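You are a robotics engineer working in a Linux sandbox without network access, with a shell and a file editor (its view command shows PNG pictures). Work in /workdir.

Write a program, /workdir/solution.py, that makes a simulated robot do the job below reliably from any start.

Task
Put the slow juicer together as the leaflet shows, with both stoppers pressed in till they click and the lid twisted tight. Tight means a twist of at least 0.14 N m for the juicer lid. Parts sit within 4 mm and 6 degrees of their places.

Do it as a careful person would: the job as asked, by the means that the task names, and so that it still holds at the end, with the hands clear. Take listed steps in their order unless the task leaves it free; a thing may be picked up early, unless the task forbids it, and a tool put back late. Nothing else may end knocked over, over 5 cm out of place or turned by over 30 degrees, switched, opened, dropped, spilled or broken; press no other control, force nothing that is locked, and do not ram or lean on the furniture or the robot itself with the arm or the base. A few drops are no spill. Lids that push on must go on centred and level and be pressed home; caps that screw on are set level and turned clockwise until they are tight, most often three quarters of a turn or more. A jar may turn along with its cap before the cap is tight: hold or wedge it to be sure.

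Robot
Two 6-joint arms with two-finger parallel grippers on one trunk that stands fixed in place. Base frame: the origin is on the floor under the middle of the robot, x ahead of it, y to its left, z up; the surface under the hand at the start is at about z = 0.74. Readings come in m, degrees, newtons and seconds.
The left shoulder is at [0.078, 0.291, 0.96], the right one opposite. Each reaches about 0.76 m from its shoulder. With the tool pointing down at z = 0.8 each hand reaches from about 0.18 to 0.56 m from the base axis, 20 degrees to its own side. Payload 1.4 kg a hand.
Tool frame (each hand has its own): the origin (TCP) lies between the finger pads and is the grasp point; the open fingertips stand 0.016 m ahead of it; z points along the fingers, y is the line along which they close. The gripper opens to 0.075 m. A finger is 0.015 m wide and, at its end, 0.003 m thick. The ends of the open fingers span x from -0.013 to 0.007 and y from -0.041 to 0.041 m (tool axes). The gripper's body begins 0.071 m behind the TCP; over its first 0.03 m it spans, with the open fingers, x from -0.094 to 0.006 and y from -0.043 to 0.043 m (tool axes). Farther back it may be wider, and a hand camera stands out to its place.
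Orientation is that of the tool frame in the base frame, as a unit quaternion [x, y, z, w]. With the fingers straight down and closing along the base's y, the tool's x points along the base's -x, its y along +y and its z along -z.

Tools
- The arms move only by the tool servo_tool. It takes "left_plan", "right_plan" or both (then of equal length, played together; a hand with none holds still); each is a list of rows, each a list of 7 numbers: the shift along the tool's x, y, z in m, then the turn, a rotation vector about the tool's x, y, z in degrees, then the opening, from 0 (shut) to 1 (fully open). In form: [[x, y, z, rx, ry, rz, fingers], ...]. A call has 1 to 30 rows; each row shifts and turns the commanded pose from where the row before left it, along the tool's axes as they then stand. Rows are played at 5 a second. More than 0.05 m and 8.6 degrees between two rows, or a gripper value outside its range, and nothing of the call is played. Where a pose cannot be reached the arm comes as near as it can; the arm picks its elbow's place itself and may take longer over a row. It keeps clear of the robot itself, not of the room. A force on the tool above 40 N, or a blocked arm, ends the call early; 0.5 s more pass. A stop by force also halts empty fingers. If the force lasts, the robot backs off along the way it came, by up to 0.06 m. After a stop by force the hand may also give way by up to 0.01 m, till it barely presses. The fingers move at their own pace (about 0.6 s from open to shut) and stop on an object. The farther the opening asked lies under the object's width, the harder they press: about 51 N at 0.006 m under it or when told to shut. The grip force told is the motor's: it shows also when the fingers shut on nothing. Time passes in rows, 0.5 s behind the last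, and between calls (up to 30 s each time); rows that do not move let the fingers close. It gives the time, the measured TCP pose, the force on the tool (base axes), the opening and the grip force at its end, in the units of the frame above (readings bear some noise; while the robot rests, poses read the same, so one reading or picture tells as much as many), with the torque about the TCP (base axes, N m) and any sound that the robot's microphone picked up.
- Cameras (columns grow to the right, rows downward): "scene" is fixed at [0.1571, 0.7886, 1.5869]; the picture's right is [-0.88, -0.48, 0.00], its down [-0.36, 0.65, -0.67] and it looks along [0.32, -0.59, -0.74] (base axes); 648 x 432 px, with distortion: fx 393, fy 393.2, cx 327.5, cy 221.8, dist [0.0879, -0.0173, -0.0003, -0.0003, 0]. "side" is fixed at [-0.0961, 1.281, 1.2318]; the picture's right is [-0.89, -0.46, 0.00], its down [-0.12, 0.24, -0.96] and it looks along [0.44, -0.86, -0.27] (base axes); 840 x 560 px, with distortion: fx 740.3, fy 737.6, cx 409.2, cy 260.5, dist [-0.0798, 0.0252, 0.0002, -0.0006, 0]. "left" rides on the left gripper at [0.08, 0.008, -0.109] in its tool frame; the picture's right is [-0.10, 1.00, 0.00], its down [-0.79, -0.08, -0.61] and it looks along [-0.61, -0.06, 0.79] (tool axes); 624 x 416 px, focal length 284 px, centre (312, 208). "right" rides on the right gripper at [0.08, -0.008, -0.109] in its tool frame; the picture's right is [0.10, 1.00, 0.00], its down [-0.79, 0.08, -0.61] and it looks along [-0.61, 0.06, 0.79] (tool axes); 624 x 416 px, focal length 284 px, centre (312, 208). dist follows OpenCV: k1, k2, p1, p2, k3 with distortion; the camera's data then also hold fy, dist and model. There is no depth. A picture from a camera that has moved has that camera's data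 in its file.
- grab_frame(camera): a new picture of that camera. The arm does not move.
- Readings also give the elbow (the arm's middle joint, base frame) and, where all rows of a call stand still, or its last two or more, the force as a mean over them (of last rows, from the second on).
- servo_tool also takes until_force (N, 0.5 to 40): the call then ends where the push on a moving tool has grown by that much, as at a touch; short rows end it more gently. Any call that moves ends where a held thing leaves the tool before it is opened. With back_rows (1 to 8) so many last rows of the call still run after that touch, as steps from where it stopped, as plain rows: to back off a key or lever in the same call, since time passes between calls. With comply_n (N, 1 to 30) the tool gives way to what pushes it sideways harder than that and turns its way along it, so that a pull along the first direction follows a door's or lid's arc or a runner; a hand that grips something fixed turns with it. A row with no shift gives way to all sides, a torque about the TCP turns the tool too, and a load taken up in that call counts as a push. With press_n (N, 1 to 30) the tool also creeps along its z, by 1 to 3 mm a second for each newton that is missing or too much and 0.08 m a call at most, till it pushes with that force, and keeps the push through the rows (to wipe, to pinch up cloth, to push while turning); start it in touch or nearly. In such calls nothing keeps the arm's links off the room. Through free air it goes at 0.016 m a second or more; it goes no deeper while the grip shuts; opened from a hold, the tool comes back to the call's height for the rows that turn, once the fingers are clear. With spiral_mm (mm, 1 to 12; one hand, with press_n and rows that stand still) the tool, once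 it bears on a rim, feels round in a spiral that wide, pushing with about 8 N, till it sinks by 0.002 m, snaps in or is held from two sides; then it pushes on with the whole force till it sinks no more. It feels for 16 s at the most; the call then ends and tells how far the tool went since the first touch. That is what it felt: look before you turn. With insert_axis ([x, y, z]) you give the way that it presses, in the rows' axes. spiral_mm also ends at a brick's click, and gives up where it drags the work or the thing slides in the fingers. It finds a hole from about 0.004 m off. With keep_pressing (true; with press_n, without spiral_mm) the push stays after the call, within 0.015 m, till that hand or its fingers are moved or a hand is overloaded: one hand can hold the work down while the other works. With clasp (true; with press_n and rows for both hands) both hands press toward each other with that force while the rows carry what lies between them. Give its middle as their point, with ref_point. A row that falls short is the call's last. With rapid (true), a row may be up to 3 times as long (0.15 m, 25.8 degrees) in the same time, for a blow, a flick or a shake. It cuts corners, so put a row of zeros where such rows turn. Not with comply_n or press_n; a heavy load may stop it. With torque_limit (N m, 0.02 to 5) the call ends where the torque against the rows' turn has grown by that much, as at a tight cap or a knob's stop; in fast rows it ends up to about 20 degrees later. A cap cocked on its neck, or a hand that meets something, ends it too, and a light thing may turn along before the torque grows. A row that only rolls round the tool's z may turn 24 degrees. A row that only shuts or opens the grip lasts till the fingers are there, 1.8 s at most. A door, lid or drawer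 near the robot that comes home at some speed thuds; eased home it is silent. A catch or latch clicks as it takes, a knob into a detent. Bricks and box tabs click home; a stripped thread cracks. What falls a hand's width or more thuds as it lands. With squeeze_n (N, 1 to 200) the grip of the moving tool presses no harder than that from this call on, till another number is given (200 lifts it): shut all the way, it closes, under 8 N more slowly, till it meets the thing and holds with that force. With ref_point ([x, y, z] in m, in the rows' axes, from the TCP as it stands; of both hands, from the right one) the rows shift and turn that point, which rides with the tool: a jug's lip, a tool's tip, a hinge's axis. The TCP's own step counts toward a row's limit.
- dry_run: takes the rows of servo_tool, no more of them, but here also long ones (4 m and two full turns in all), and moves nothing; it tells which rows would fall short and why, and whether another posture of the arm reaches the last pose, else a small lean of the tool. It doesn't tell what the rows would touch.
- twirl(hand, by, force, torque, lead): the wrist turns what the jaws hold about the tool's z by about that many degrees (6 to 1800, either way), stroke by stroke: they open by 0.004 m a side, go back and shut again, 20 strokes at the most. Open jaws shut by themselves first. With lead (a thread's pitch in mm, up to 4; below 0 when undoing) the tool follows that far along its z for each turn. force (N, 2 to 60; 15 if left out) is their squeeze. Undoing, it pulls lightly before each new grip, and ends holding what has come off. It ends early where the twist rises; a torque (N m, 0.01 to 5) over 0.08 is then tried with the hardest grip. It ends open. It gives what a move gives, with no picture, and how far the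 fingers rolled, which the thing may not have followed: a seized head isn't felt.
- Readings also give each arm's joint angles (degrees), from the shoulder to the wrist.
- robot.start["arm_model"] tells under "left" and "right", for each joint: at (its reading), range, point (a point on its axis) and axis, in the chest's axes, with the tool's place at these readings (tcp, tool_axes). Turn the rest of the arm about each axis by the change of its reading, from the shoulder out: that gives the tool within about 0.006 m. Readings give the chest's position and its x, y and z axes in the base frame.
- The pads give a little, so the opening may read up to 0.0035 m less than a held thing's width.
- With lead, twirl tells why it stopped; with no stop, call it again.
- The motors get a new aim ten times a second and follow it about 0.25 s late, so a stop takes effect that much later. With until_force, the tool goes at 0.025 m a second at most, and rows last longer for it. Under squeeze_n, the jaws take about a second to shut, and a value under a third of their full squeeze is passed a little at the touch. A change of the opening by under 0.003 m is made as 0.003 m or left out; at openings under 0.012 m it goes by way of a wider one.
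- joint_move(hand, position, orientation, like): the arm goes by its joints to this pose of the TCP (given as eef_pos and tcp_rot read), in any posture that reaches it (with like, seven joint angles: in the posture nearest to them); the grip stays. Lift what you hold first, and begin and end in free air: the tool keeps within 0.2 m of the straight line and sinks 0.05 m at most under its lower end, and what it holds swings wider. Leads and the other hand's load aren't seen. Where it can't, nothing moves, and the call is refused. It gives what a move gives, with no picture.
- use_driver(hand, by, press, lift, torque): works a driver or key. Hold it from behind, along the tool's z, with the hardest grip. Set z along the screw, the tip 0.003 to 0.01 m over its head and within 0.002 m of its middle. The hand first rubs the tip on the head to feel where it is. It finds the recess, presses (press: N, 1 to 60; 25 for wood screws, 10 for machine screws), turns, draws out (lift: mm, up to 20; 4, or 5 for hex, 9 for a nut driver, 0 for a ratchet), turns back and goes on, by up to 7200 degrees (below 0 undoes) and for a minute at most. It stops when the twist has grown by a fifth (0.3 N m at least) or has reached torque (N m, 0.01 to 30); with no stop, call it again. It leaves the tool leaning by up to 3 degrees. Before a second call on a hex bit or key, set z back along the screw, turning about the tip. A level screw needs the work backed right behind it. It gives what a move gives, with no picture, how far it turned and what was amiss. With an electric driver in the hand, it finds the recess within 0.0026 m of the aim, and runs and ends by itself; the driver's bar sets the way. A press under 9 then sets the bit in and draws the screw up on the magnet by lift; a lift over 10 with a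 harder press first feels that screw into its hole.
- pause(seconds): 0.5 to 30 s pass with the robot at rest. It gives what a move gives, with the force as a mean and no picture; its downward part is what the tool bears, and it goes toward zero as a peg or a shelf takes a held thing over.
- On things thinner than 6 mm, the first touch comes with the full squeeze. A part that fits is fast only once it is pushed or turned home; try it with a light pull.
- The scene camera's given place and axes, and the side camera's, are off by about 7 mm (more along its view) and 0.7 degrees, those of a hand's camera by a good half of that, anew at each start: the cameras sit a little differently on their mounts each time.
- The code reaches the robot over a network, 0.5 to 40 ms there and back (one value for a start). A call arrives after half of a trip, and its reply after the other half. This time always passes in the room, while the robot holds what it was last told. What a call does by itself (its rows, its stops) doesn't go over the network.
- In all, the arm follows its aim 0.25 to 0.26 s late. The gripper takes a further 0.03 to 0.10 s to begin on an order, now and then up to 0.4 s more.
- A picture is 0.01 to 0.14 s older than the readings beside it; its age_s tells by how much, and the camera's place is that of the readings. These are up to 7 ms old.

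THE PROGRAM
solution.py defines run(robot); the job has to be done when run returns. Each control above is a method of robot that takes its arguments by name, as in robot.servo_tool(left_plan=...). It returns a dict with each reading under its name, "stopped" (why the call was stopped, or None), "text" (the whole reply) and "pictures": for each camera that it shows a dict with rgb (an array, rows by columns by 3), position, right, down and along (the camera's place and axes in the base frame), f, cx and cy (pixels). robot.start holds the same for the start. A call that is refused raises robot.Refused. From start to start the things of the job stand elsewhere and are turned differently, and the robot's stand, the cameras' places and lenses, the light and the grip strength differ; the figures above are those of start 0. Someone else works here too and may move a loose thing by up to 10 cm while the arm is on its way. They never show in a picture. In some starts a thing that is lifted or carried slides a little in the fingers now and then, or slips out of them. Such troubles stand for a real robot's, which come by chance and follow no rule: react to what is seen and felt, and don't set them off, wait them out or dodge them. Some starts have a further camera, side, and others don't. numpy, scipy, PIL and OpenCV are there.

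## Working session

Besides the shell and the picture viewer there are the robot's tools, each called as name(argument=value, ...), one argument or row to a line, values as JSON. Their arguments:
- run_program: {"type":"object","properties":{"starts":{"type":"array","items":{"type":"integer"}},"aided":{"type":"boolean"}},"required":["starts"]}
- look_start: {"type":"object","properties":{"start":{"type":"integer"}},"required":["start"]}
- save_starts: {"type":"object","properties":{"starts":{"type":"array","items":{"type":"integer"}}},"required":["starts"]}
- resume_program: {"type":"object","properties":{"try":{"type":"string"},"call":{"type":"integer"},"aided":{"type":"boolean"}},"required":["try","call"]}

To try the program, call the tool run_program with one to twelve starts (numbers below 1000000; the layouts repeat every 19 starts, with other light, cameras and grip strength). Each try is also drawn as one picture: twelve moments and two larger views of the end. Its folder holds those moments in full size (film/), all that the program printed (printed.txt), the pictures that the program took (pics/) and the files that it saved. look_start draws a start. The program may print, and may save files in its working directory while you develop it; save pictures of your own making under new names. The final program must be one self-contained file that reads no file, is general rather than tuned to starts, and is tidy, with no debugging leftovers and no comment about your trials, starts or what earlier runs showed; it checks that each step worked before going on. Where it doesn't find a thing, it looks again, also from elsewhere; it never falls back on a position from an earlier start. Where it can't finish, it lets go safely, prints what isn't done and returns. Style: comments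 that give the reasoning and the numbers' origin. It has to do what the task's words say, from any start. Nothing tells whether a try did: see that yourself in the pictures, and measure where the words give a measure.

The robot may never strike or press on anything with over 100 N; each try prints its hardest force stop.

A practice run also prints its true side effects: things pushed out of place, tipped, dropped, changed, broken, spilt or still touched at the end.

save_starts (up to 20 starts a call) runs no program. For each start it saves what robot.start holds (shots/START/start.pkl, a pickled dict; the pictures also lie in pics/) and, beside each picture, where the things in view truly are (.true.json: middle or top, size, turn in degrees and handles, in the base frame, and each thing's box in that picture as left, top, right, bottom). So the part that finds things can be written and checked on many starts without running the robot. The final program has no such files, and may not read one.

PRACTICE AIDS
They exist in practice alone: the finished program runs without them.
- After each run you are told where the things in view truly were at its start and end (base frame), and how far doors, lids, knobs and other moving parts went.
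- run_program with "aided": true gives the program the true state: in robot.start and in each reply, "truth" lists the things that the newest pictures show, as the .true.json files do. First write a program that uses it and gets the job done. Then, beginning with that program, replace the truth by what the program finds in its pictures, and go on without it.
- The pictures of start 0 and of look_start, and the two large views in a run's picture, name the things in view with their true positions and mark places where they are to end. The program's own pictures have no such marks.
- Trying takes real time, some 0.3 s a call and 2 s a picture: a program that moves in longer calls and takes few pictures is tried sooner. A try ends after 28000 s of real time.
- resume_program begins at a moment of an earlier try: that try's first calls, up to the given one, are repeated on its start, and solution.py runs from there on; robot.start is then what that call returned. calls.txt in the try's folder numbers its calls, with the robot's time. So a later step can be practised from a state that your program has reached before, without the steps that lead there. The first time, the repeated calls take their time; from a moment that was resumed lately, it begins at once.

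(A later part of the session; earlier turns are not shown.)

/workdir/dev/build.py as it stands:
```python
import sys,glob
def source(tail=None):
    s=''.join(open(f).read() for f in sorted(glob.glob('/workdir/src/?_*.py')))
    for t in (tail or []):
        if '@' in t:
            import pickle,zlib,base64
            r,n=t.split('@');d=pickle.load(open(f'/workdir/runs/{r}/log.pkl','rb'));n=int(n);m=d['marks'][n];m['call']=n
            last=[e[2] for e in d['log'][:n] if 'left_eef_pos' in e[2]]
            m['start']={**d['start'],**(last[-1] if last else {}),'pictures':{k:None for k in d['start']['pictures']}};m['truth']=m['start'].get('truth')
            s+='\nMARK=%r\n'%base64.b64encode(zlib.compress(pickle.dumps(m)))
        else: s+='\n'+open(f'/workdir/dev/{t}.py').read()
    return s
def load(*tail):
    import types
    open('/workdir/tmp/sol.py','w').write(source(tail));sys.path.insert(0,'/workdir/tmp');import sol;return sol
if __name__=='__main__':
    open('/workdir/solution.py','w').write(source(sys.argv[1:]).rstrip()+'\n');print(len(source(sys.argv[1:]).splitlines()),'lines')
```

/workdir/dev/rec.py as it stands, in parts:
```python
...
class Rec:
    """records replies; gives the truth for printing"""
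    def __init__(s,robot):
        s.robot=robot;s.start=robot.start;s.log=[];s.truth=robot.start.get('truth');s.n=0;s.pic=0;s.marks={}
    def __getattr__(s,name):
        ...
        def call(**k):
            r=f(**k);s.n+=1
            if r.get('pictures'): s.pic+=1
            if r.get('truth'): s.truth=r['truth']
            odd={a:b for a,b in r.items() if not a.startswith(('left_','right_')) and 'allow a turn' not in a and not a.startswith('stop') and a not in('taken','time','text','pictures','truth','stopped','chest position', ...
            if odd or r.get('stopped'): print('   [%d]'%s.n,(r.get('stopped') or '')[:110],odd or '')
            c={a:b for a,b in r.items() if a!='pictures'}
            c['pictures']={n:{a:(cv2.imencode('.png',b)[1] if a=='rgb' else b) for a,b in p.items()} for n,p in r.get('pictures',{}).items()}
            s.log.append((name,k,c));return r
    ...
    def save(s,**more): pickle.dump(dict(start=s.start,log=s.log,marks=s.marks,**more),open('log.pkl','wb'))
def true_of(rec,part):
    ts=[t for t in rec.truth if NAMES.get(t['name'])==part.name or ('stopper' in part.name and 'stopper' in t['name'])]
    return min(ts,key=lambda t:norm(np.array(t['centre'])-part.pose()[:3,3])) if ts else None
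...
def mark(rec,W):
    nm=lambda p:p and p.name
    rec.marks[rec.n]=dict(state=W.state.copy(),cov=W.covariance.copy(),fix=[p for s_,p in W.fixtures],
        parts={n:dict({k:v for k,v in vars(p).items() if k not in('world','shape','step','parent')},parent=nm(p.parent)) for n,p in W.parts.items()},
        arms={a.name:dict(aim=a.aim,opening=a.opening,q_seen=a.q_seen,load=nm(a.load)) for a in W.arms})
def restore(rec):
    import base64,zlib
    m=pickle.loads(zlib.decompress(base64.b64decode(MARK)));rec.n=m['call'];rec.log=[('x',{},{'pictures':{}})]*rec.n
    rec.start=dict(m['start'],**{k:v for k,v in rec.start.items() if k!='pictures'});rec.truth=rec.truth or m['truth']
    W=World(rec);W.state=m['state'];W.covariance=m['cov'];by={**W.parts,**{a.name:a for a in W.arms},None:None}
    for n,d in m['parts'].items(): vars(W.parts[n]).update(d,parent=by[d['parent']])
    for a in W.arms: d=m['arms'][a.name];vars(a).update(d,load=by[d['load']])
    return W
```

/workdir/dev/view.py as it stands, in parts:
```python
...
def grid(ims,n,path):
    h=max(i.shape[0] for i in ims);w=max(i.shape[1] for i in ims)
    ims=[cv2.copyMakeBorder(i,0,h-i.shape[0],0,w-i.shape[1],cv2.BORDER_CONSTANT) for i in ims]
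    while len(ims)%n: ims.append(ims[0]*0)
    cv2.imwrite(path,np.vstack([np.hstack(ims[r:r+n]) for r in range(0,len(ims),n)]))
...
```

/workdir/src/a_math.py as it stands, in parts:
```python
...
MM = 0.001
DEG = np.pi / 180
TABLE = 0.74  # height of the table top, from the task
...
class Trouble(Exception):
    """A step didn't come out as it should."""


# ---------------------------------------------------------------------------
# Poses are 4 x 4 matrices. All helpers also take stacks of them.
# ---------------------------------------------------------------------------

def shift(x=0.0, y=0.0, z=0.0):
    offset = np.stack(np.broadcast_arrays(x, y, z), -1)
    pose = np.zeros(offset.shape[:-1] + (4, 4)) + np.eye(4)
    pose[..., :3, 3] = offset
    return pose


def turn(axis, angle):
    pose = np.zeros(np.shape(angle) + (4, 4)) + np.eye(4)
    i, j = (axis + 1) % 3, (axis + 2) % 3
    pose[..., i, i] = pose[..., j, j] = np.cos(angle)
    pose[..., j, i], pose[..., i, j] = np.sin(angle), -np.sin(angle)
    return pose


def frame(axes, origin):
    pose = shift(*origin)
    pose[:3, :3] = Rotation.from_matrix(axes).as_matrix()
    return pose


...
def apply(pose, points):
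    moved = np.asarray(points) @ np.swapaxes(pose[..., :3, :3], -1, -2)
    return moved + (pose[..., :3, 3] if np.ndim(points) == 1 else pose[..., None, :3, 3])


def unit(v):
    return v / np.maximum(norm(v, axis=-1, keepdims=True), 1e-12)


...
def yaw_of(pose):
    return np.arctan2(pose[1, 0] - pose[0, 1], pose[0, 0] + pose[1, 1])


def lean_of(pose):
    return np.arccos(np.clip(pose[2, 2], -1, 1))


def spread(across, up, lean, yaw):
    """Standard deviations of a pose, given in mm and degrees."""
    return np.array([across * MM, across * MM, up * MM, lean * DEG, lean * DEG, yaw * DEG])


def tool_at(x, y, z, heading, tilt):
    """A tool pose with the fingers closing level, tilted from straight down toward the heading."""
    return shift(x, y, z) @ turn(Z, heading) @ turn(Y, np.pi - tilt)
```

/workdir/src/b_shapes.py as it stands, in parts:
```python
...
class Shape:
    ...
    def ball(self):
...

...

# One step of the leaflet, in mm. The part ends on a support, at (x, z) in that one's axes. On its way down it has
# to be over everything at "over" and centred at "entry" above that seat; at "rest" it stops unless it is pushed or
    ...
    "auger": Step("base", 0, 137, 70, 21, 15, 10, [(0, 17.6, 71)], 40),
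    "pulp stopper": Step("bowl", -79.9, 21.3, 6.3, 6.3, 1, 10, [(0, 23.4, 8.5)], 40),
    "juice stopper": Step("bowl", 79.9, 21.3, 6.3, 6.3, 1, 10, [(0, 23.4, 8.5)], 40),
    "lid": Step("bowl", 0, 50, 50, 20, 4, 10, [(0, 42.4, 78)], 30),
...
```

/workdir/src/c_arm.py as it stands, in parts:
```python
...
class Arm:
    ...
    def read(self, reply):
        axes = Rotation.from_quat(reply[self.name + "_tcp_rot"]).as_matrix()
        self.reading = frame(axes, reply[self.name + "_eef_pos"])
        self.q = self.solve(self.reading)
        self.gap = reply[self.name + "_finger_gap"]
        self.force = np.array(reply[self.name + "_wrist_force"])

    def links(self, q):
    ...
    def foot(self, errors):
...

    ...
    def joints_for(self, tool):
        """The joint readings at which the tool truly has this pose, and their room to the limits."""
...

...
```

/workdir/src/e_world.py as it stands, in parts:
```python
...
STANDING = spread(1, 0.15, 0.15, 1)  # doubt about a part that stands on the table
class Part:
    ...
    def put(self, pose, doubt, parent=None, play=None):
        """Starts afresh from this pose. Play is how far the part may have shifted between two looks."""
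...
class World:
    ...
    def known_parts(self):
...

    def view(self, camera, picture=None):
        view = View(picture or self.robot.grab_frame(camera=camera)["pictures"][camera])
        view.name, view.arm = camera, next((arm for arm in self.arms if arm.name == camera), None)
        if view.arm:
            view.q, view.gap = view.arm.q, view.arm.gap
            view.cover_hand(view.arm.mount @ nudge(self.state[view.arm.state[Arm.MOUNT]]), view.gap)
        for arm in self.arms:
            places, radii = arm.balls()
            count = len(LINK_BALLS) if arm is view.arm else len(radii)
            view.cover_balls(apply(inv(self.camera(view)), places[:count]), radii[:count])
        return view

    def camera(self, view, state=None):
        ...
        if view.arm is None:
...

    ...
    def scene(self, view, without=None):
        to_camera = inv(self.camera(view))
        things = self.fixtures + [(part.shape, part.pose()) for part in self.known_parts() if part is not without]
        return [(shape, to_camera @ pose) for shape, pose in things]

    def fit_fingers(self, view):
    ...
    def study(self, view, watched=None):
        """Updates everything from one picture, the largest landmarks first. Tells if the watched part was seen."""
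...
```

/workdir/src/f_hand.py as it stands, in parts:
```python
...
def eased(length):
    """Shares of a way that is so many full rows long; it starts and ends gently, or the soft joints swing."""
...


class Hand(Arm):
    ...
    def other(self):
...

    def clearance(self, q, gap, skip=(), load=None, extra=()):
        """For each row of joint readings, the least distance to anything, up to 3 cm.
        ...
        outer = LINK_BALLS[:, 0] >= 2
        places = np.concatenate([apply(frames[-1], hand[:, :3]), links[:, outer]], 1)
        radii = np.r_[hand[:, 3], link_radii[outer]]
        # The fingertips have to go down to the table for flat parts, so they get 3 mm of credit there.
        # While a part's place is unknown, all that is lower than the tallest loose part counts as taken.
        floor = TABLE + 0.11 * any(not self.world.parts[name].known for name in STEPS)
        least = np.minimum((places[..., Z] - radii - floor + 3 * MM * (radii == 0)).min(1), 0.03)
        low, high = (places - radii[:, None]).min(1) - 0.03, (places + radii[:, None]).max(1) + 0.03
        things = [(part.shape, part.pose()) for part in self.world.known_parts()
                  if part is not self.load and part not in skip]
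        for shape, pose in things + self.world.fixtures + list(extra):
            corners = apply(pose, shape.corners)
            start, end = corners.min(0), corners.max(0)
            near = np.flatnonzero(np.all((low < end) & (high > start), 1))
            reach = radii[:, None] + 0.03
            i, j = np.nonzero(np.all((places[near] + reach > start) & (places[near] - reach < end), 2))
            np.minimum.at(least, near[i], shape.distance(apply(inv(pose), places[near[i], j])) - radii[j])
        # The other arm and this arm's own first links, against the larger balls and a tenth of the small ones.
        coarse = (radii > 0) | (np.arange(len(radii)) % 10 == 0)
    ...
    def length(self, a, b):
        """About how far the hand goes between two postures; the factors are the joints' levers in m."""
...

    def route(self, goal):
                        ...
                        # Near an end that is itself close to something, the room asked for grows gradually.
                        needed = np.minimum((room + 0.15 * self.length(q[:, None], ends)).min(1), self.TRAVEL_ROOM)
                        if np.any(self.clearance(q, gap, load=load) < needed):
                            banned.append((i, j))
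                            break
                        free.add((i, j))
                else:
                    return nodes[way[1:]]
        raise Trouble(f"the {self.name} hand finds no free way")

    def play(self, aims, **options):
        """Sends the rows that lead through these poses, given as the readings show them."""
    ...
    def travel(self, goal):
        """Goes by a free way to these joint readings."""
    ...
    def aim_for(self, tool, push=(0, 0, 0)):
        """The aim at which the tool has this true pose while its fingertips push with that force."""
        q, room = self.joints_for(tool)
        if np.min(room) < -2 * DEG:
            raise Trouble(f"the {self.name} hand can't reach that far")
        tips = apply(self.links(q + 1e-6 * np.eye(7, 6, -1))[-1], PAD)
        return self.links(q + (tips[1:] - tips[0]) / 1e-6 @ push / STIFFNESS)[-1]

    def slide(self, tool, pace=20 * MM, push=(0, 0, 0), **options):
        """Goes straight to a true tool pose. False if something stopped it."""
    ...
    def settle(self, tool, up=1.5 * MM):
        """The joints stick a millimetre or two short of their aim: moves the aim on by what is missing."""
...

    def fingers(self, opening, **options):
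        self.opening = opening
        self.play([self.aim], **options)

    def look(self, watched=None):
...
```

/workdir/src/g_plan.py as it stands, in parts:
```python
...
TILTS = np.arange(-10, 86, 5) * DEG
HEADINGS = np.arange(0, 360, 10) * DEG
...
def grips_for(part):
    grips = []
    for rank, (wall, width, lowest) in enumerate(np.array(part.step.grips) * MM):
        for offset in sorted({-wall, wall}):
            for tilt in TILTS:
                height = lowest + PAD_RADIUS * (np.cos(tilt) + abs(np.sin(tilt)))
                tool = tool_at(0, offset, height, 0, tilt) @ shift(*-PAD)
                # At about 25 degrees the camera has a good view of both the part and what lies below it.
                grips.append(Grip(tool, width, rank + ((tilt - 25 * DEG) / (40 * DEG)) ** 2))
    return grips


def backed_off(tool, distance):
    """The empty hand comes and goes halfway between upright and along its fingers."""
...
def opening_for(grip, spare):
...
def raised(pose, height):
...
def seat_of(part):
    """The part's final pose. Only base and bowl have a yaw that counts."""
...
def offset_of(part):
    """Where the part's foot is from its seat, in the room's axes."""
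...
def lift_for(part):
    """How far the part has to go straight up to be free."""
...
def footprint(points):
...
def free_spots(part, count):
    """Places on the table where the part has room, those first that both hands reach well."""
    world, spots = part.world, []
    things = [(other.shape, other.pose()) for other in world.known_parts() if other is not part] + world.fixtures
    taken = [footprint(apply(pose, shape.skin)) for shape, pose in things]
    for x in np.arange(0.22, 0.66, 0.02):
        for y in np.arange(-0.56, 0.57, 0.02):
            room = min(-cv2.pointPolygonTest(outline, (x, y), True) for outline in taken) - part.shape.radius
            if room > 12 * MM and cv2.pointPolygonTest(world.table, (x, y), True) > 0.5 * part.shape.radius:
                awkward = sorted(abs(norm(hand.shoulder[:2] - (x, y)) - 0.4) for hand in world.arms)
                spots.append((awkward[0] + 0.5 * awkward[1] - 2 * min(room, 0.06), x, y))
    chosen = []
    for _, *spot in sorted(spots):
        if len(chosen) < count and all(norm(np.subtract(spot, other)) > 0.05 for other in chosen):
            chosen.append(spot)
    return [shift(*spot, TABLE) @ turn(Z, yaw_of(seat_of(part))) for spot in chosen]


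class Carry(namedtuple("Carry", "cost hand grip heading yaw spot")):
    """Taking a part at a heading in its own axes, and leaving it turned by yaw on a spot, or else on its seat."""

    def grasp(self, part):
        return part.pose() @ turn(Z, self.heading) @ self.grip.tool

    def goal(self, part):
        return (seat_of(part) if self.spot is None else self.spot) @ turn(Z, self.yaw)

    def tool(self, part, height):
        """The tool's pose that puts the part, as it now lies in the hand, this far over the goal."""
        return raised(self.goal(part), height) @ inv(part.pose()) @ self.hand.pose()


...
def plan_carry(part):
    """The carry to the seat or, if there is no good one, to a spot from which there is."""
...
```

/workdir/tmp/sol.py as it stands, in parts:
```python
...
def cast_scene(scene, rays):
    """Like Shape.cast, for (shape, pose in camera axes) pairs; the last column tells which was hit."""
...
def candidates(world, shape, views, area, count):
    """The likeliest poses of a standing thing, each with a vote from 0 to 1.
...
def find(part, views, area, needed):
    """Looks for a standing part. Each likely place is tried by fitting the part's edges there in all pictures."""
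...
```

```bash
cd /workdir; python3 - <<'EOF'
p='src/b_shapes.py';s=open(p).read()
i=s.index('# One step of the leaflet')
s=s[:i]+'''# A way to hold a part, in mm: the width between the pads, the height of the fingertips' lowest point, the radius of
# the wall that is pinched (0: across the whole part) and how far the pads go past the part's middle.
Hold = namedtuple("Hold", "width lowest wall past", defaults=(0, 0))
CUP_HOLDS = [Hold(56.5, 63), Hold(3, 70, wall=26.8)]
STOPPER_HOLDS = [Hold(23.4, 8.5), Hold(23.4, 10.5, past=4)]  # the second is for reaching over the bowl

# One step of the leaflet, in mm. The part ends on a support, at (x, z) in that one's axes. On its way down it has
# to be over everything at "over" and centred at "entry" above that seat; at "rest" it stops unless it is pushed or
# turned. Its turn on the seat counts up to "period" degrees. The squeeze is in N; the best hold comes first.
Step = namedtuple("Step", "support x z over entry rest period squeeze holds")
STEPS = {
    "pulp cup": Step("base", -98.6, 12, 4, 4, 0, 10, 20, CUP_HOLDS),
    "juice cup": Step("base", 98.6, 12, 4, 4, 0, 10, 20, CUP_HOLDS),
    "sieve": Step("juice cup", 0, 71.2, 14, 14, 0, 10, 20, [Hold(57.6, 15)]),
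    "bowl": Step("base", 0, 125, 32, 32, 0, 360, 40, [Hold(3, 39, wall=52.6)]),
    "seal": Step("base", 0, 129, 55, 29, 24, 10, 2, [Hold(27.8, 1.5)]),  # more squeeze would press it oval
    "cage": Step("bowl", 0, 4, 55, 55, 0, 180, 30, [Hold(4, 56.5, wall=47.3)]),
    "screen": Step("bowl", 0, 4, 66, 29, 0, 10, 30, [Hold(3.7, 67.5, wall=41.1)]),
    "auger": Step("base", 0, 137, 70, 21, 15, 10, 40, [Hold(17.6, 71)]),
    "pulp stopper": Step("bowl", -79.9, 21.3, 6.3, 6.3, 1, 10, 40, STOPPER_HOLDS),
    "juice stopper": Step("bowl", 79.9, 21.3, 6.3, 6.3, 1, 10, 40, STOPPER_HOLDS),
    "lid": Step("bowl", 0, 50, 50, 20, 4, 10, 30, [Hold(42.4, 78)]),
    "hopper": Step("lid", 0, 90, 15, 15, 0, 10, 30, [Hold(3.7, 34.5, wall=40.4)]),
    "pusher": Step("hopper", 0, -34, 78, 49, 0, 10, 30, [Hold(23.6, 76)]),
}
TWISTED = ("auger", "lid")
'''
open(p,'w').write(s)
p='src/g_plan.py';s=open(p).read()
s=s.replace("for rank, (wall, width, lowest) in enumerate(np.array(part.step.grips) * MM):","for rank, (width, lowest, wall, past) in enumerate(np.array(part.step.holds) * MM):")
s=s.replace("tool_at(0, offset, height, 0, tilt)","tool_at(past, offset, height, 0, tilt)")
open(p,'w').write(s)
EOF
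cat > src/h_look.py <<'EOF'

# ---------------------------------------------------------------------------
# Looking round.
# ---------------------------------------------------------------------------

# Poses of the left hand (x, y, z, heading, tilt) from which its camera sees its half of the table from several
# sides; the right hand's are their mirror images. All are at the start's height, well over the parts.
SURVEY = [(0.22, 0.18, 1.01, 10, 10), (0.28, 0.12, 1.0, 50, -5), (0.25, 0.34, 1.01, 30, 5), (0.3, 0.36, 1.0, -65, 0),
          (0.24, 0.47, 1.01, -30, 20), (0.4, 0.4, 1.01, -30, 25), (0.46, 0.25, 1.03, 10, 25), (0.46, 0.1, 1.05, -20, 28)]
PARKED = (0.22, 0.5, 1.02, 30, 15)
# Bold things are sought first: they calibrate the arms, and what they explain can't mislead the later searches.
SEARCH_ORDER = ["base", "hopper", "screen", "pulp cup", "pusher", "auger", "sieve", "lid", "pulp stopper",
                "juice stopper", "seal", "cage", "bowl", "leaflet", "juice cup"]
SURE = 0.42  # fit quality: the right part gives 0.45 to 0.7, a similar one in its place up to 0.4


def go_to(hand, x, y, z, heading, tilt):
    goal = hand.joints_for(tool_at(x, y * hand.side, z, heading * DEG * hand.side, tilt * DEG))[0]
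    if hand.length(hand.q, goal) > 0.03:
        hand.travel(goal)


def room_views(world):
    return [world.view(name) for name in world.room_cameras]


def look_round(world, target, distance, count):
    """Yields pictures of a point from different sides, taken with an empty hand from about that far."""
    heading, tilt, far = (grid.ravel() for grid in np.meshgrid(HEADINGS, TILTS[2:15:2], distance * np.array([1, 1.3, 1.7])))
    tools = tool_at(*target, heading, tilt) @ shift(-0.02, 0, -far)  # a little under the fingertips in the picture
    options = []
    for hand in (hand for hand in world.arms if hand.load is None and hand.other.load is None):
        q, room = hand.joints_for(tools)
        usable = np.flatnonzero(room > 3 * DEG)
        for i in usable[hand.clearance(q[usable], hand.opening) > 0.025] if len(usable) else ():
            eye = (tools[i] @ hand.mount)[:3, 3]
            scene = [(shape, shift(*-eye) @ pose) for shape, pose in world.things()]
            hidden = cast_scene(scene, unit(target - eye)[None])[0, 0] < norm(target - eye) - 0.04
            cost = far[i] / distance + abs(tilt[i] - 20 * DEG) + 0.5 * hand.length(hand.q, q[i]) + 2 * hidden
            options.append([cost, hand, q[i], unit(eye - target)])
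    for _ in range(count if options else 0):
        _, hand, q, side = min(options, key=lambda option: option[0])
        for option in options:
            option[0] += 3 * np.exp(-norm(option[3] - side) / 0.3) + 0.3 * (option[1] is not hand)
        try:
            go_to(hand.other, *PARKED)
            hand.travel(q)
        except NoWay:
            continue
        yield world.view(hand.name)


def seek(part, views, area):
    """Looks again for a part that isn't known: closer at the likeliest places, each time content with less."""
    world, views = part.world, list(views)
    for needed in SURE, 0.37, 0.32:
        for _, pose in candidates(world, part.shape, views, area, 1 if needed == SURE else 2):
            for view in look_round(world, apply(pose, part.shape.ball()[0]), 0.17, 2):
                world.study(view)
                views.append(view)
        if find(part, views, area, needed):
            return
        area = WHOLE_TABLE
    raise Trouble(f"the {part.name} is nowhere to be seen standing")


def survey(world):
    for hand in world.arms:
        world.fit_fingers(world.view(hand.name, world.robot.start["pictures"][hand.name]))
        hand.opening = 4 * MM  # nearly shut, the fingers hide least
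        go_to(hand, *PARKED)
    views = room_views(world)
    for hand in world.arms:
        for pose in SURVEY:
            go_to(hand, *pose)
            views.append(world.view(hand.name))
        go_to(hand, *PARKED)
    parts = [world.parts[name] for name in SEARCH_ORDER]
    for part in parts:
        if not find(part, views, WHOLE_TABLE, SURE) and part is world.base:
            seek(part, views, WHOLE_TABLE)
    for part in parts:
        if part.step and not part.known and not find(part, views, WHOLE_TABLE, SURE):
            seek(part, views, WHOLE_TABLE)
    world.table = footprint(np.vstack([apply(part.pose(), part.shape.skin) for part in parts if part.step]))


def relocate(part):
    """Finds a part that has been moved or dropped: first without moving, as it may be right by a hand."""
    world, part.known = part.world, False
    area = part.pose()[:2, 3] + [[-0.16], [0.16]]  # a part is moved by 10 cm at the most
    views = room_views(world) + [world.view(hand.name) for hand in world.arms]
    if not find(part, views, area, SURE):
        for hand in world.arms:
            hand.rise(TABLE + 0.14)
        seek(part, views, area)
EOF
cat > src/i_job.py <<'EOF'

# ---------------------------------------------------------------------------
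# Taking, carrying and leaving a part.
# ---------------------------------------------------------------------------

IN_HAND = spread(1.5, 1.5, 1.5, 1.5)  # how far a part may shift as the fingers shut or open


def confirm(hand, part):
    """Updates a part's pose from the hand's camera. It is a trouble if the part isn't about there."""
    if not hand.look(part) and part.misses:
        raise Lost(f"the {part.name} isn't where it was")


def take(part, carry):
    hand = carry.hand
    go_to(hand.other, *PARKED)
    hand.opening = opening_for(carry.grip, 9 * MM)
    hand.travel(hand.joints_for(backed_off(carry.grasp(part), 50 * MM))[0])
    # Someone may move the part up to the last moment, so there is a look before each move and before the grip.
    for distance in 22 * MM, 0:
        confirm(hand, part)
        hand.slide(backed_off(carry.grasp(part), distance))
    confirm(hand, part)
    hand.settle(carry.grasp(part), 1 * MM)
    lift = lift_for(part)
    hand.fingers(0, squeeze_n=part.step.squeeze)
    part.put(part.pose(), IN_HAND, hand)
    hand.load = part
    if not hand.slide(raised(hand.pose(), lift)):
        raise Lost(f"the {part.name} didn't come up: {hand.reply['stopped']}")
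    confirm(hand, part)


def descend(part, carry, rest):
    """Lowers the held part till it is at that height over its goal. False if it is held up sooner."""
    def height():
        return part.pose()[Z, 3] - carry.goal(part)[Z, 3]

    # The joints' friction can pass for a touch, so only a stop that comes twice at one height counts.
    before = np.inf
    while before - height() > 1.5 * MM:
        before = height()
        if carry.hand.slide(carry.tool(part, rest - 1.5 * MM), pace=4 * MM, until_force=7) or height() < rest + 1 * MM:
            break
    confirm(carry.hand, part)
    return height() < rest + 2.5 * MM


# Where a part is tried if it is held up on a rim, in mm from where its seat is seen. The fits leave 1 to 2 mm.
TRIES = [(0, 0), (0, 0)] + [(radius * np.cos(angle), radius * np.sin(angle)) for radius, count in ((1.8, 5), (3.6, 9))
                            for angle in np.arange(count) * 4 * np.pi / count]


def bring(part, carry):
    """Carries the held part to its goal and lowers it as far as it goes without force."""
    hand, step = carry.hand, part.step
    over, entry, rest = np.array([step.over + 15, step.entry + 4, step.rest] if carry.spot is None else [35, 8, 0]) * MM
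    hand.travel(hand.joints_for(carry.tool(part, over))[0])
    confirm(hand, part)
    for x, y in TRIES:
        attempt = carry._replace(aside=(x * MM, y * MM))
        hand.slide(attempt.tool(part, entry))
        if x == y == 0:
            confirm(hand, part)
        hand.settle(attempt.tool(part, entry))
        if descend(part, attempt, rest):
            return
        entry = min(entry, part.pose()[Z, 3] - carry.goal(part)[Z, 3] + 4 * MM)
        hand.slide(attempt.tool(part, entry))
    raise Trouble(f"the {part.name} doesn't go down")


def let_go(part, carry):
    hand, pose = carry.hand, part.pose()
    hand.slide(hand.pose())  # takes off what push is left
    hand.fingers(opening_for(carry.grip, 5 * MM))
    hand.load = None
    if carry.spot is None:
        part.put(pose, spread(1.5, 2.5, 1.5, 1.5), part.world.parts[part.step.support], spread(1, 1, 1, 1))
    else:
        part.put(shift(*pose[:2, 3], TABLE) @ turn(Z, yaw_of(pose)), spread(2, 0.15, 0.15, 2), play=STANDING)


def leave(part, carry):
    let_go(part, carry)
    carry.hand.slide(backed_off(carry.hand.pose(), 50 * MM))
    confirm(carry.hand, part)


# ---------------------------------------------------------------------------
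# The parts that need more than setting down.
# ---------------------------------------------------------------------------

FINGER_CORNER = np.array([5.5, 0, 16.5]) * MM  # the fingertips' edge that is lowest when the tool is tilted


def push_seal_home(part, carry):
    """The seal is tight on the shaft (about 9 N). It is slid down in the grip, then pressed flat from above."""
    hand = carry.hand
    hand.fingers(0, squeeze_n=30)
    hand.slide(carry.tool(part, 0), pace=3 * MM, push=(0, 0, -8))
    let_go(part, carry)
    attitude = frame(hand.pose()[:3, :3], (0, 0, 0))

    def over_ring(height):
        return shift(*apply(seat_of(part), [0, 0, part.shape.height + height])) @ attitude @ shift(*-FINGER_CORNER)

    hand.slide(over_ring(9 * MM))
    hand.fingers(18 * MM)  # each fingertip over the middle of the ring's wall
    hand.look()
    hand.settle(over_ring(8 * MM))
    hand.slide(over_ring(0), pace=3 * MM, push=(0, 0, -14))
    hand.slide(over_ring(8 * MM))
    part.put(seat_of(part), spread(0.7, 2, 2, 1), part.parent, spread(1, 2, 2, 1))


def click_stopper(part, carry):
    """Pushed straight down, a spout would tip the bowl from 11 N on; so the push leans toward the bowl's foot."""
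    world, hand = part.world, carry.hand
    clicks = world.clicks
    way = 0.6 * unit((world.parts["bowl"].pose() - seat_of(part))[:3, 3] * [1, 1, 0]) - [0, 0, 1]
    for force in 14, 20, 26, 32, 38:
        hand.slide(carry.tool(part, 0), pace=3 * MM, push=force * way)
        if world.clicks > clicks:
            return
    raise Trouble(f"the {part.name} doesn't click")


def strokes(part, carry, stride, push, count):
    """Turns the held part clockwise under a light push and yields after each stride; regrips where the arm ends."""
    hand = carry.hand
    grasp = inv(shift(*part.pose()[:3, 3])) @ hand.pose()
    part.put(part.pose(), IN_HAND, part.world.parts[part.step.support])

    def tool(angle):
        return shift(*part.pose()[:3, 3]) @ turn(Z, -angle) @ grasp

    angles = np.arange(-30, 31) * 5 * DEG
    q, room = hand.joints_for(tool(angles))
    barred = angles[(room < 1 * DEG) | (hand.clearance(q, opening_for(carry.grip, 5 * MM)) < 1 * MM)]
    first, last = barred[barred < 0].max(initial=angles[0]) + 5 * DEG, barred[barred > 0].min(initial=angles[-1]) - 5 * DEG
    start = 0
    for _ in range(count):
        for angle in np.linspace(start, last, int(np.ceil((last - start) / stride)) + 1)[1:]:
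            hand.slide(tool(angle), push=(0, 0, -push))
            yield
        hand.slide(hand.pose())
        hand.fingers(opening_for(carry.grip, 5 * MM))
        hand.play(hand.aim_for(tool(angle)) for angle in last + (first - last) * eased((last - first) / (5 * DEG)))
        hand.look(part)
        hand.settle(tool(first))
        hand.fingers(0, squeeze_n=part.step.squeeze)
        start = first


def key_auger(part, carry):
    """The auger's socket is a hexagon: it drops onto the shaft once in 60 degrees."""
    hand, top = carry.hand, carry.hand.pose()[Z, 3]
    grasp = part.pose()[:3, 3] - hand.pose()[:3, 3]
    for _ in strokes(part, carry, 7 * DEG, 5, 4):
        if hand.pose()[Z, 3] < top - 3 * MM:
            part.put(raised(part.pose(), hand.pose()[Z, 3] + grasp[Z] - part.pose()[Z, 3]), IN_HAND, hand)
            if descend(part, carry._replace(yaw=yaw_of(inv(seat_of(part)) @ part.pose())), 0):
                return
            break
    raise Trouble("the auger doesn't drop onto the shaft")


def tighten_lid(part, carry):
    """The thread runs at about 0.1 N m for half a turn, then ends hard. The fingers slip at 0.6 N m, which is safe."""
    hand, hard = carry.hand, 0
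    for _ in strokes(part, carry, 20 * DEG, 3, 10):
        twist = hand.torque + np.cross(hand.pose()[:3, 3] - part.pose()[:3, 3], hand.force)
        # Twice in a row, and with room over the 0.14 N m asked for the joints' friction of some 0.15 N m.
        hard = hard + 1 if twist[Z] > 0.35 else 0
        if hard == 2:
            part.put(seat_of(part), IN_HAND, hand)
            return
    raise Trouble("the lid doesn't get tight")


FINISH = {"seal": push_seal_home, "auger": key_auger, "pulp stopper": click_stopper, "juice stopper": click_stopper,
          "lid": tighten_lid}


# ---------------------------------------------------------------------------
# The job.
# ---------------------------------------------------------------------------

def seated(part):
    """The task allows 4 mm and 6 degrees; the rest is for what the pictures may be off."""
    return norm(offset_of(part)) < 3.5 * MM and lean_of(inv(seat_of(part)) @ part.pose()) < 5 * DEG


def move(part):
    """One carry: to the seat if that can be done, else to a better place on the table."""
    carry = plan_carry(part)
    if not np.isfinite(carry.cost):
        raise Trouble(f"no hand can take the {part.name} to its place")
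    take(part, carry)
    bring(part, carry)
    if carry.spot is None and part.name in FINISH:
        FINISH[part.name](part, carry)
    if carry.hand.load:
        let_go(part, carry)
    carry.hand.slide(backed_off(carry.hand.pose(), 50 * MM))
    confirm(carry.hand, part)
    part.done = carry.spot is None and seated(part)


def assemble(part):
    for _ in range(6):
        try:
            move(part)
        except Lost:
            for hand in part.world.arms:
                if hand.load:
                    hand.load = None
                    hand.fingers(hand.gap + 10 * MM)
            relocate(part)
        if part.done:
            return
    raise Trouble(f"the {part.name} isn't in its place")


def run(robot):
    world = World(robot)
    survey(world)
    for name in STEPS:
        assemble(world.parts[name])
    for hand in world.arms:
        go_to(hand, *PARKED)
EOF
python3 - <<'EOF'
p='src/i_job.py';s=open(p).read()
i=s.index('def leave(');j=s.index('# ----',i)
s=s[:i]+s[j:]
open(p,'w').write(s)
p='src/a_math.py';s=open(p).read()
s=s.replace('''    """A step didn't come out as it should."""
''','''    """A step didn't come out as it should."""


class Lost(Trouble):
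    """A part isn't where it is thought to be."""


class NoWay(Trouble):
    """An arm can't get somewhere; it hasn't moved."""
''')
open(p,'w').write(s)
p='src/f_hand.py';s=open(p).read()
s=s.replace('raise Trouble(f"the {self.name} hand finds no free way")','raise NoWay(f"the {self.name} hand finds no free way")')
s=s.replace('''raise Trouble(f"the {self.name} hand can't reach that far")''','''raise NoWay(f"the {self.name} hand can't reach that far")''')
s=s.replace('''        things = [(part.shape, part.pose()) for part in self.world.known_parts()
                  if part is not self.load and part not in skip]
        for shape, pose in things + self.world.fixtures + list(extra):''','''        for shape, pose in self.world.things(self.load, *skip) + list(extra):''')
s=s.replace('''    def fingers(self''','''    def rise(self, height):
        """Backs off till the fingertips are that high, or as far as the joints allow."""
        away = unit([0, 0, 1] - self.pose()[:3, Z])
        distances = np.linspace(0, max(height - self.pose()[Z, 3], 0) / max(away[Z], 0.5), 12)
        tools = shift(*np.outer(away, distances)) @ self.pose()
        reached = np.cumprod(self.joints_for(tools)[1] > -1 * DEG).sum()
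        if reached > 1 and distances[-1] > 0:
            self.slide(tools[reached - 1])

    def fingers(self''')
open(p,'w').write(s)
p='src/e_world.py';s=open(p).read()
s=s.replace('''    def view(self, camera''','''    def things(self, *without):
        return self.fixtures + [(part.shape, part.pose()) for part in self.known_parts() if part not in without]

    def view(self, camera''')
s=s.replace('''        things = self.fixtures + [(part.shape, part.pose()) for part in self.known_parts() if part is not without]
        return [(shape, to_camera @ pose) for shape, pose in things]''','''        return [(shape, to_camera @ pose) for shape, pose in self.things(without)]''')
open(p,'w').write(s)
p='src/c_arm.py';s=open(p).read()
s=s.replace('''        self.force = np.array(reply[self.name + "_wrist_force"])
''','''        self.force, self.torque = np.array(reply[self.name + "_wrist_force"]), np.array(reply[self.name + "_ft_torque"])
''')
open(p,'w').write(s)
p='src/g_plan.py';s=open(p).read()
s=s.replace('''namedtuple("Carry", "cost hand grip heading yaw spot")''','''namedtuple("Carry", "cost hand grip heading yaw spot aside", defaults=[(0, 0)])''')
s=s.replace("return (seat_of(part) if self.spot is None else self.spot) @ turn(Z, self.yaw)","return shift(*self.aside) @ (seat_of(part) if self.spot is None else self.spot) @ turn(Z, self.yaw)")
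s=s.replace('''    things = [(other.shape, other.pose()) for other in world.known_parts() if other is not part] + world.fixtures
    taken = [footprint(apply(pose, shape.skin)) for shape, pose in things]''','''    taken = [footprint(apply(pose, shape.skin)) for shape, pose in world.things(part)]''')
open(p,'w').write(s)
EOF
grep -n "Tz\|torque" runs/016_start7/printed.txt | head -20; cat dev/run7.py | head -30
```

```text
1:   [333] stopped in row 19 (right hand): the torque grew by the amount asked; the commanded pose is now the measured on 
3:stopped in row 19 (right hand): the torque grew by the amount asked; the commanded pose is now the measured one
4:   [339] stopped in row 26 (right hand): the torque grew by the amount asked; the commanded pose is now the measured on 
6:stopped in row 26 (right hand): the torque grew by the amount asked; the commanded pose is now the measured one
7:   [345] stopped in row 12 (right hand): the torque grew by the amount asked; the commanded pose is now the measured on 
9:stopped in row 12 (right hand): the torque grew by the amount asked; the commanded pose is now the measured one
@guarded
def run(rec,box):
    W=restore(rec);P=W.parts;part=P['lid'];h=W.arms[1]
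    axis=shift(*W.base.pose()[:2,3],part.pose()[2,3]);g=grips_for(part)[16];head=80*DEG
    at=lambda a:axis@turn(Z,head-a*DEG)@g.tool
    h.slide(at(90));a=90
    for limit in (.2,.2,.2,.3,.5,.8,1.2):
        h.play([h.aim_for(at(b)) for b in np.linspace(a,0,int(a//7)+2)[1:]])
        h.settle(at(0));h.fingers(0,squeeze_n=30 if limit<.6 else 200)
        ok=h.play([h.aim_for(at(b),(0,0,-3)) for b in np.linspace(0,87,30)],torque_limit=limit)
        a=wrap(yaw_of(at(0)@inv(h.pose())))/DEG
        t=true_of(rec,part);print('  ',limit,'%.0f'%a,rec.n,'yaw',t['yaw'],foot(rec,part),'bowl',true_of(rec,P['bowl'])['yaw'],'base',true_of(rec,W.base)['yaw'],'T',h.reply[h.name+'_ft_torque'],'F',h.force.round(0))
        if not ok and limit==.2: print(h.reply['stopped'])
        h.slide(h.pose());h.fingers(.056);axis[2,3]=true_of(rec,part)['foot_top_z'][0]
    h.slide(backed_off(h.pose(),.05))
    # how hard is the base to shove?
    h.opening=0
    T=W.base.pose()@shift(.10,-.085,.003)@shift();T=tool_at(*T[:3,3],20*DEG,35*DEG)@shift(*-CORNER)
    h.travel(h.joints_for(raised(T,.03))[0]);h.slide(T);d=W.base.pose()[:3,1]
    for k in range(12,60,6):
        h.slide(shift(*d*k*MM)@T);b=true_of(rec,W.base);print('  shove',k,h.force.round(0),b['centre'],b['yaw'])
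        if abs(b['yaw']+99)>4: break
    h.slide(T);h.slide(raised(T,.05))
```

```bash
cd /workdir; grep -v stopped runs/016_start7/printed.txt | head -12; python3 - <<'EOF'
import pickle,glob
for r in ('010_start7','011_start7','012_start7','009_start11'):
    try: d=pickle.load(open(f'runs/{r}/log.pkl','rb'))
    except Exception as e: print(e);continue
    s={e[2].get('stopped') for e in d['log'] if e[2].get('stopped')}
    print(r,list(s)[:3])
EOF
cat > dev/trace.py <<'EOF'
# development tail: records everything and prints a compact trace
import traceback
REC=None;OUT=[]
def say(*a): OUT.append(' '.join(str(x) for x in a))
def terr(part):
    if not REC.truth or part.name=='leaflet': return ''
    t,tb=true_of(REC,part),true_of(REC,part.world.base)
    if not(t and tb): return ''
    e=apply(part.pose(),[0,0,part.shape.height/2])-apply(part.world.base.pose(),[0,0,.0785])-(np.array(t['centre'])-tb['centre'])
    return ' err%s foot%.0f tilt%s'%(np.round(e*1000).astype(int),(t['foot_top_z'][0]-TABLE)*1000,t['tilt'])
def where(part):
    if not part.step: return terr(part)
    d=offset_of(part)
    return (' off%s lean%.0f'%(d*1000,lean_of(part.pose())/DEG) if norm(d[:2])<.03 else ' at%s'%np.round((part.pose()[:3,3]-[0,0,TABLE])*1000))+terr(part)
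def spy(name,after=None,before=None):
    f=globals()[name]
    def g(*a,**k):
        if before: before(*a,**k)
        try: r=f(*a,**k)
        except Trouble as e:
            if not getattr(e,'told',0): say('  !!',REC.n,name,type(e).__name__,e);e.told=1
            raise
        if after: after(r,*a,**k)
        return r
    globals()[name]=g
    for k_,v in FINISH.items():
        if v is f: FINISH[k_]=g
_fit=World.fit_part
def fit_part(s,view,part,loose=0):
    f=_fit(s,view,part,loose);part.last='q%.2f n%d j%.0f L%d'%(f.quality,f.support,getattr(f,'jar',-1),loose);return f
World.fit_part=fit_part
spy('plan_carry',lambda c,p:say('==',REC.n,p.name,c.hand.name,'tilt%.0f cost%.1f'%(np.arccos(-c.grip.tool[2,2])/DEG,c.cost),'' if c.spot is None else 'via %s'%(c.spot[:2,3]*1000)))
spy('confirm',lambda r,h,p:say('    look',REC.n,p.last,where(p),'gap%.1f'%(h.gap*1000)))
spy('descend',lambda r,p,c,rest:say('  descend',REC.n,r,'aside',np.array(c.aside)*1000,'F',c.hand.force.round(0)))
spy('relocate',lambda r,p:say('  relocated',REC.n,p.name,where(p)))
spy('seek',lambda r,p,*a:say('  sought',REC.n,p.name,where(p)))
spy('move',lambda r,p:say('  moved',REC.n,p.name,p.done))
spy('assemble',None,lambda p:mark(REC,p.world))
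for n_ in('push_seal_home','click_stopper','key_auger','tighten_lid'): spy(n_,lambda r,p,c:say('  finished',REC.n,where(p),'F',c.hand.force.round(0),'T',c.hand.torque*10))
for n_ in('take','bring','let_go','survey'): spy(n_)
_run=run
def brief():
    """one line for the console"""
    s=[]
    for l in OUT:
        w=l.split()
        if w[0]=='!!': s.append('[%s %s]'%(w[1],' '.join(w[4:])[:60]))
        elif w[0]=='descend' and w[2]=='False': s.append('x')
        elif w[0]=='moved': s.append(''.join(x[:3] for x in w[2:-1])+('' if w[-1]=='True' else '?'))
        elif w[0] in('sought','CRASH'): s.append('<%s>'%' '.join(w[:4]))
    return ' '.join(s)
def run(robot):
    global REC
    REC=Rec(robot,say);t0=time.time()
    try:
        if 'MARK' in globals(): resumed(restore(REC))
        else: _run(REC)
    except Trouble as e: say('END',e)
    except Exception: say('CRASH',traceback.format_exc()[-900:]);print(OUT[-1][-500:])
    REC.save();open('trace.txt','w').write('\n'.join(OUT)+'\n')
    print(brief());print('calls',REC.n,'real %.0f cpu %.0f'%(time.time()-t0,time.process_time()))
def resumed(W):
    for n in STEPS:
        if not W.parts[n].done: assemble(W.parts[n])
EOF
python3 - <<'EOF'
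p='dev/rec.py';s=open(p).read()
s=s.replace("def __init__(s,robot):\n        s.robot=robot;","def __init__(s,robot,say=print):\n        s.say=say;s.robot=robot;")
s=s.replace("if odd or r.get('stopped'): print('   [%d]'%s.n,(r.get('stopped') or '')[:110],odd or '')","if odd or r.get('stopped'): s.say('   [%d]'%s.n,(r.get('stopped') or '')[:90],odd or '')")
s=s.replace("cv2.imencode('.png',b)[1]","cv2.imencode('.png',b)[1]")
s=s.replace("fix=[p for s_,p in W.fixtures],","table=W.table,")
s=s.replace("W=World(rec);W.state=m['state'];","W=World(rec);W.table=m['table'];W.state=m['state'];")
s=s.replace("for n,d in m['parts'].items(): vars(W.parts[n]).update(d,parent=by[d['parent']])","for n,d in m['parts'].items(): vars(W.parts[n]).update(d,parent=by[d['parent']])")
open(p,'w').write(s)
EOF
df -h /workdir | tail -1; du -sh runs; python3 dev/build.py aid rec trace
```

```text
   0.2 48 333 yaw 174.0 lid 176/0 bowl -99.0 base -99.0 T [-0.04, 0.15, -0.06] F [0. 0. 2.]
   0.2 69 339 yaw 140.0 lid 174/2 bowl -99.0 base -99.0 T [-0.04, 0.24, -0.06] F [2. 2. 2.]
   0.2 28 345 yaw 140.0 lid 174/1 bowl -99.0 base -99.0 T [0.07, 0.02, 0.04] F [-2. -2.  1.]
   0.3 85 351 yaw 139.0 lid 175/0 bowl -100.0 base -99.0 T [0.02, -0.11, 0.61] F [-3. -6.  0.]
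   0.5 85 358 yaw 139.0 lid 175/0 bowl -100.0 base -99.0 T [0.06, -0.09, 0.58] F [-2. -4.  0.]
   0.8 85 364 yaw 139.0 lid 173/3 bowl -100.0 base -99.0 T [-0.14, -0.14, 0.83] F [ 3. -5.  0.]
   1.2 84 371 yaw 139.0 lid 174/2 bowl -100.0 base -99.0 T [-0.03, 0.13, 0.83] F [-2. -6.  3.]
  shove 12 [-2. -0.  1.] [0.555, 0.076, 0.818] -99.0
  shove 18 [-4. -1.  1.] [0.555, 0.076, 0.818] -99.0
  shove 24 [-10.  -2.   7.] [0.555, 0.076, 0.818] -99.0
  shove 30 [-17.  -2.  14.] [0.555, 0.076, 0.818] -99.0
  shove 36 [-19.  -1.  16.] [0.555, 0.076, 0.818] -99.0
010_start7 []
011_start7 ['stopped in row 2 (left hand): the force on the tool passed its limit at 46 N (the readings are from after the stop); the commanded pose is now the measured one', 'stopped in row 2 (left hand): the force on the tool passed its limit at 48 N (the readings are from after the stop); the commanded pose is now the measured one']
012_start7 []
009_start11 ['stopped in row 1 (left hand): the held thing left the tool; the commanded pose is now the measured one', 'stopped in row 4 (left hand): the held thing left the tool; the commanded pose is now the measured one', "stopped in row 7 (left hand): the force on the tool changed by as much as was asked; the commanded pose now lies on the row's line, as far along as the tool got"]
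/dev/vda        252G  2.6G   79G   4% /
1.1G	runs
1765 lines
```

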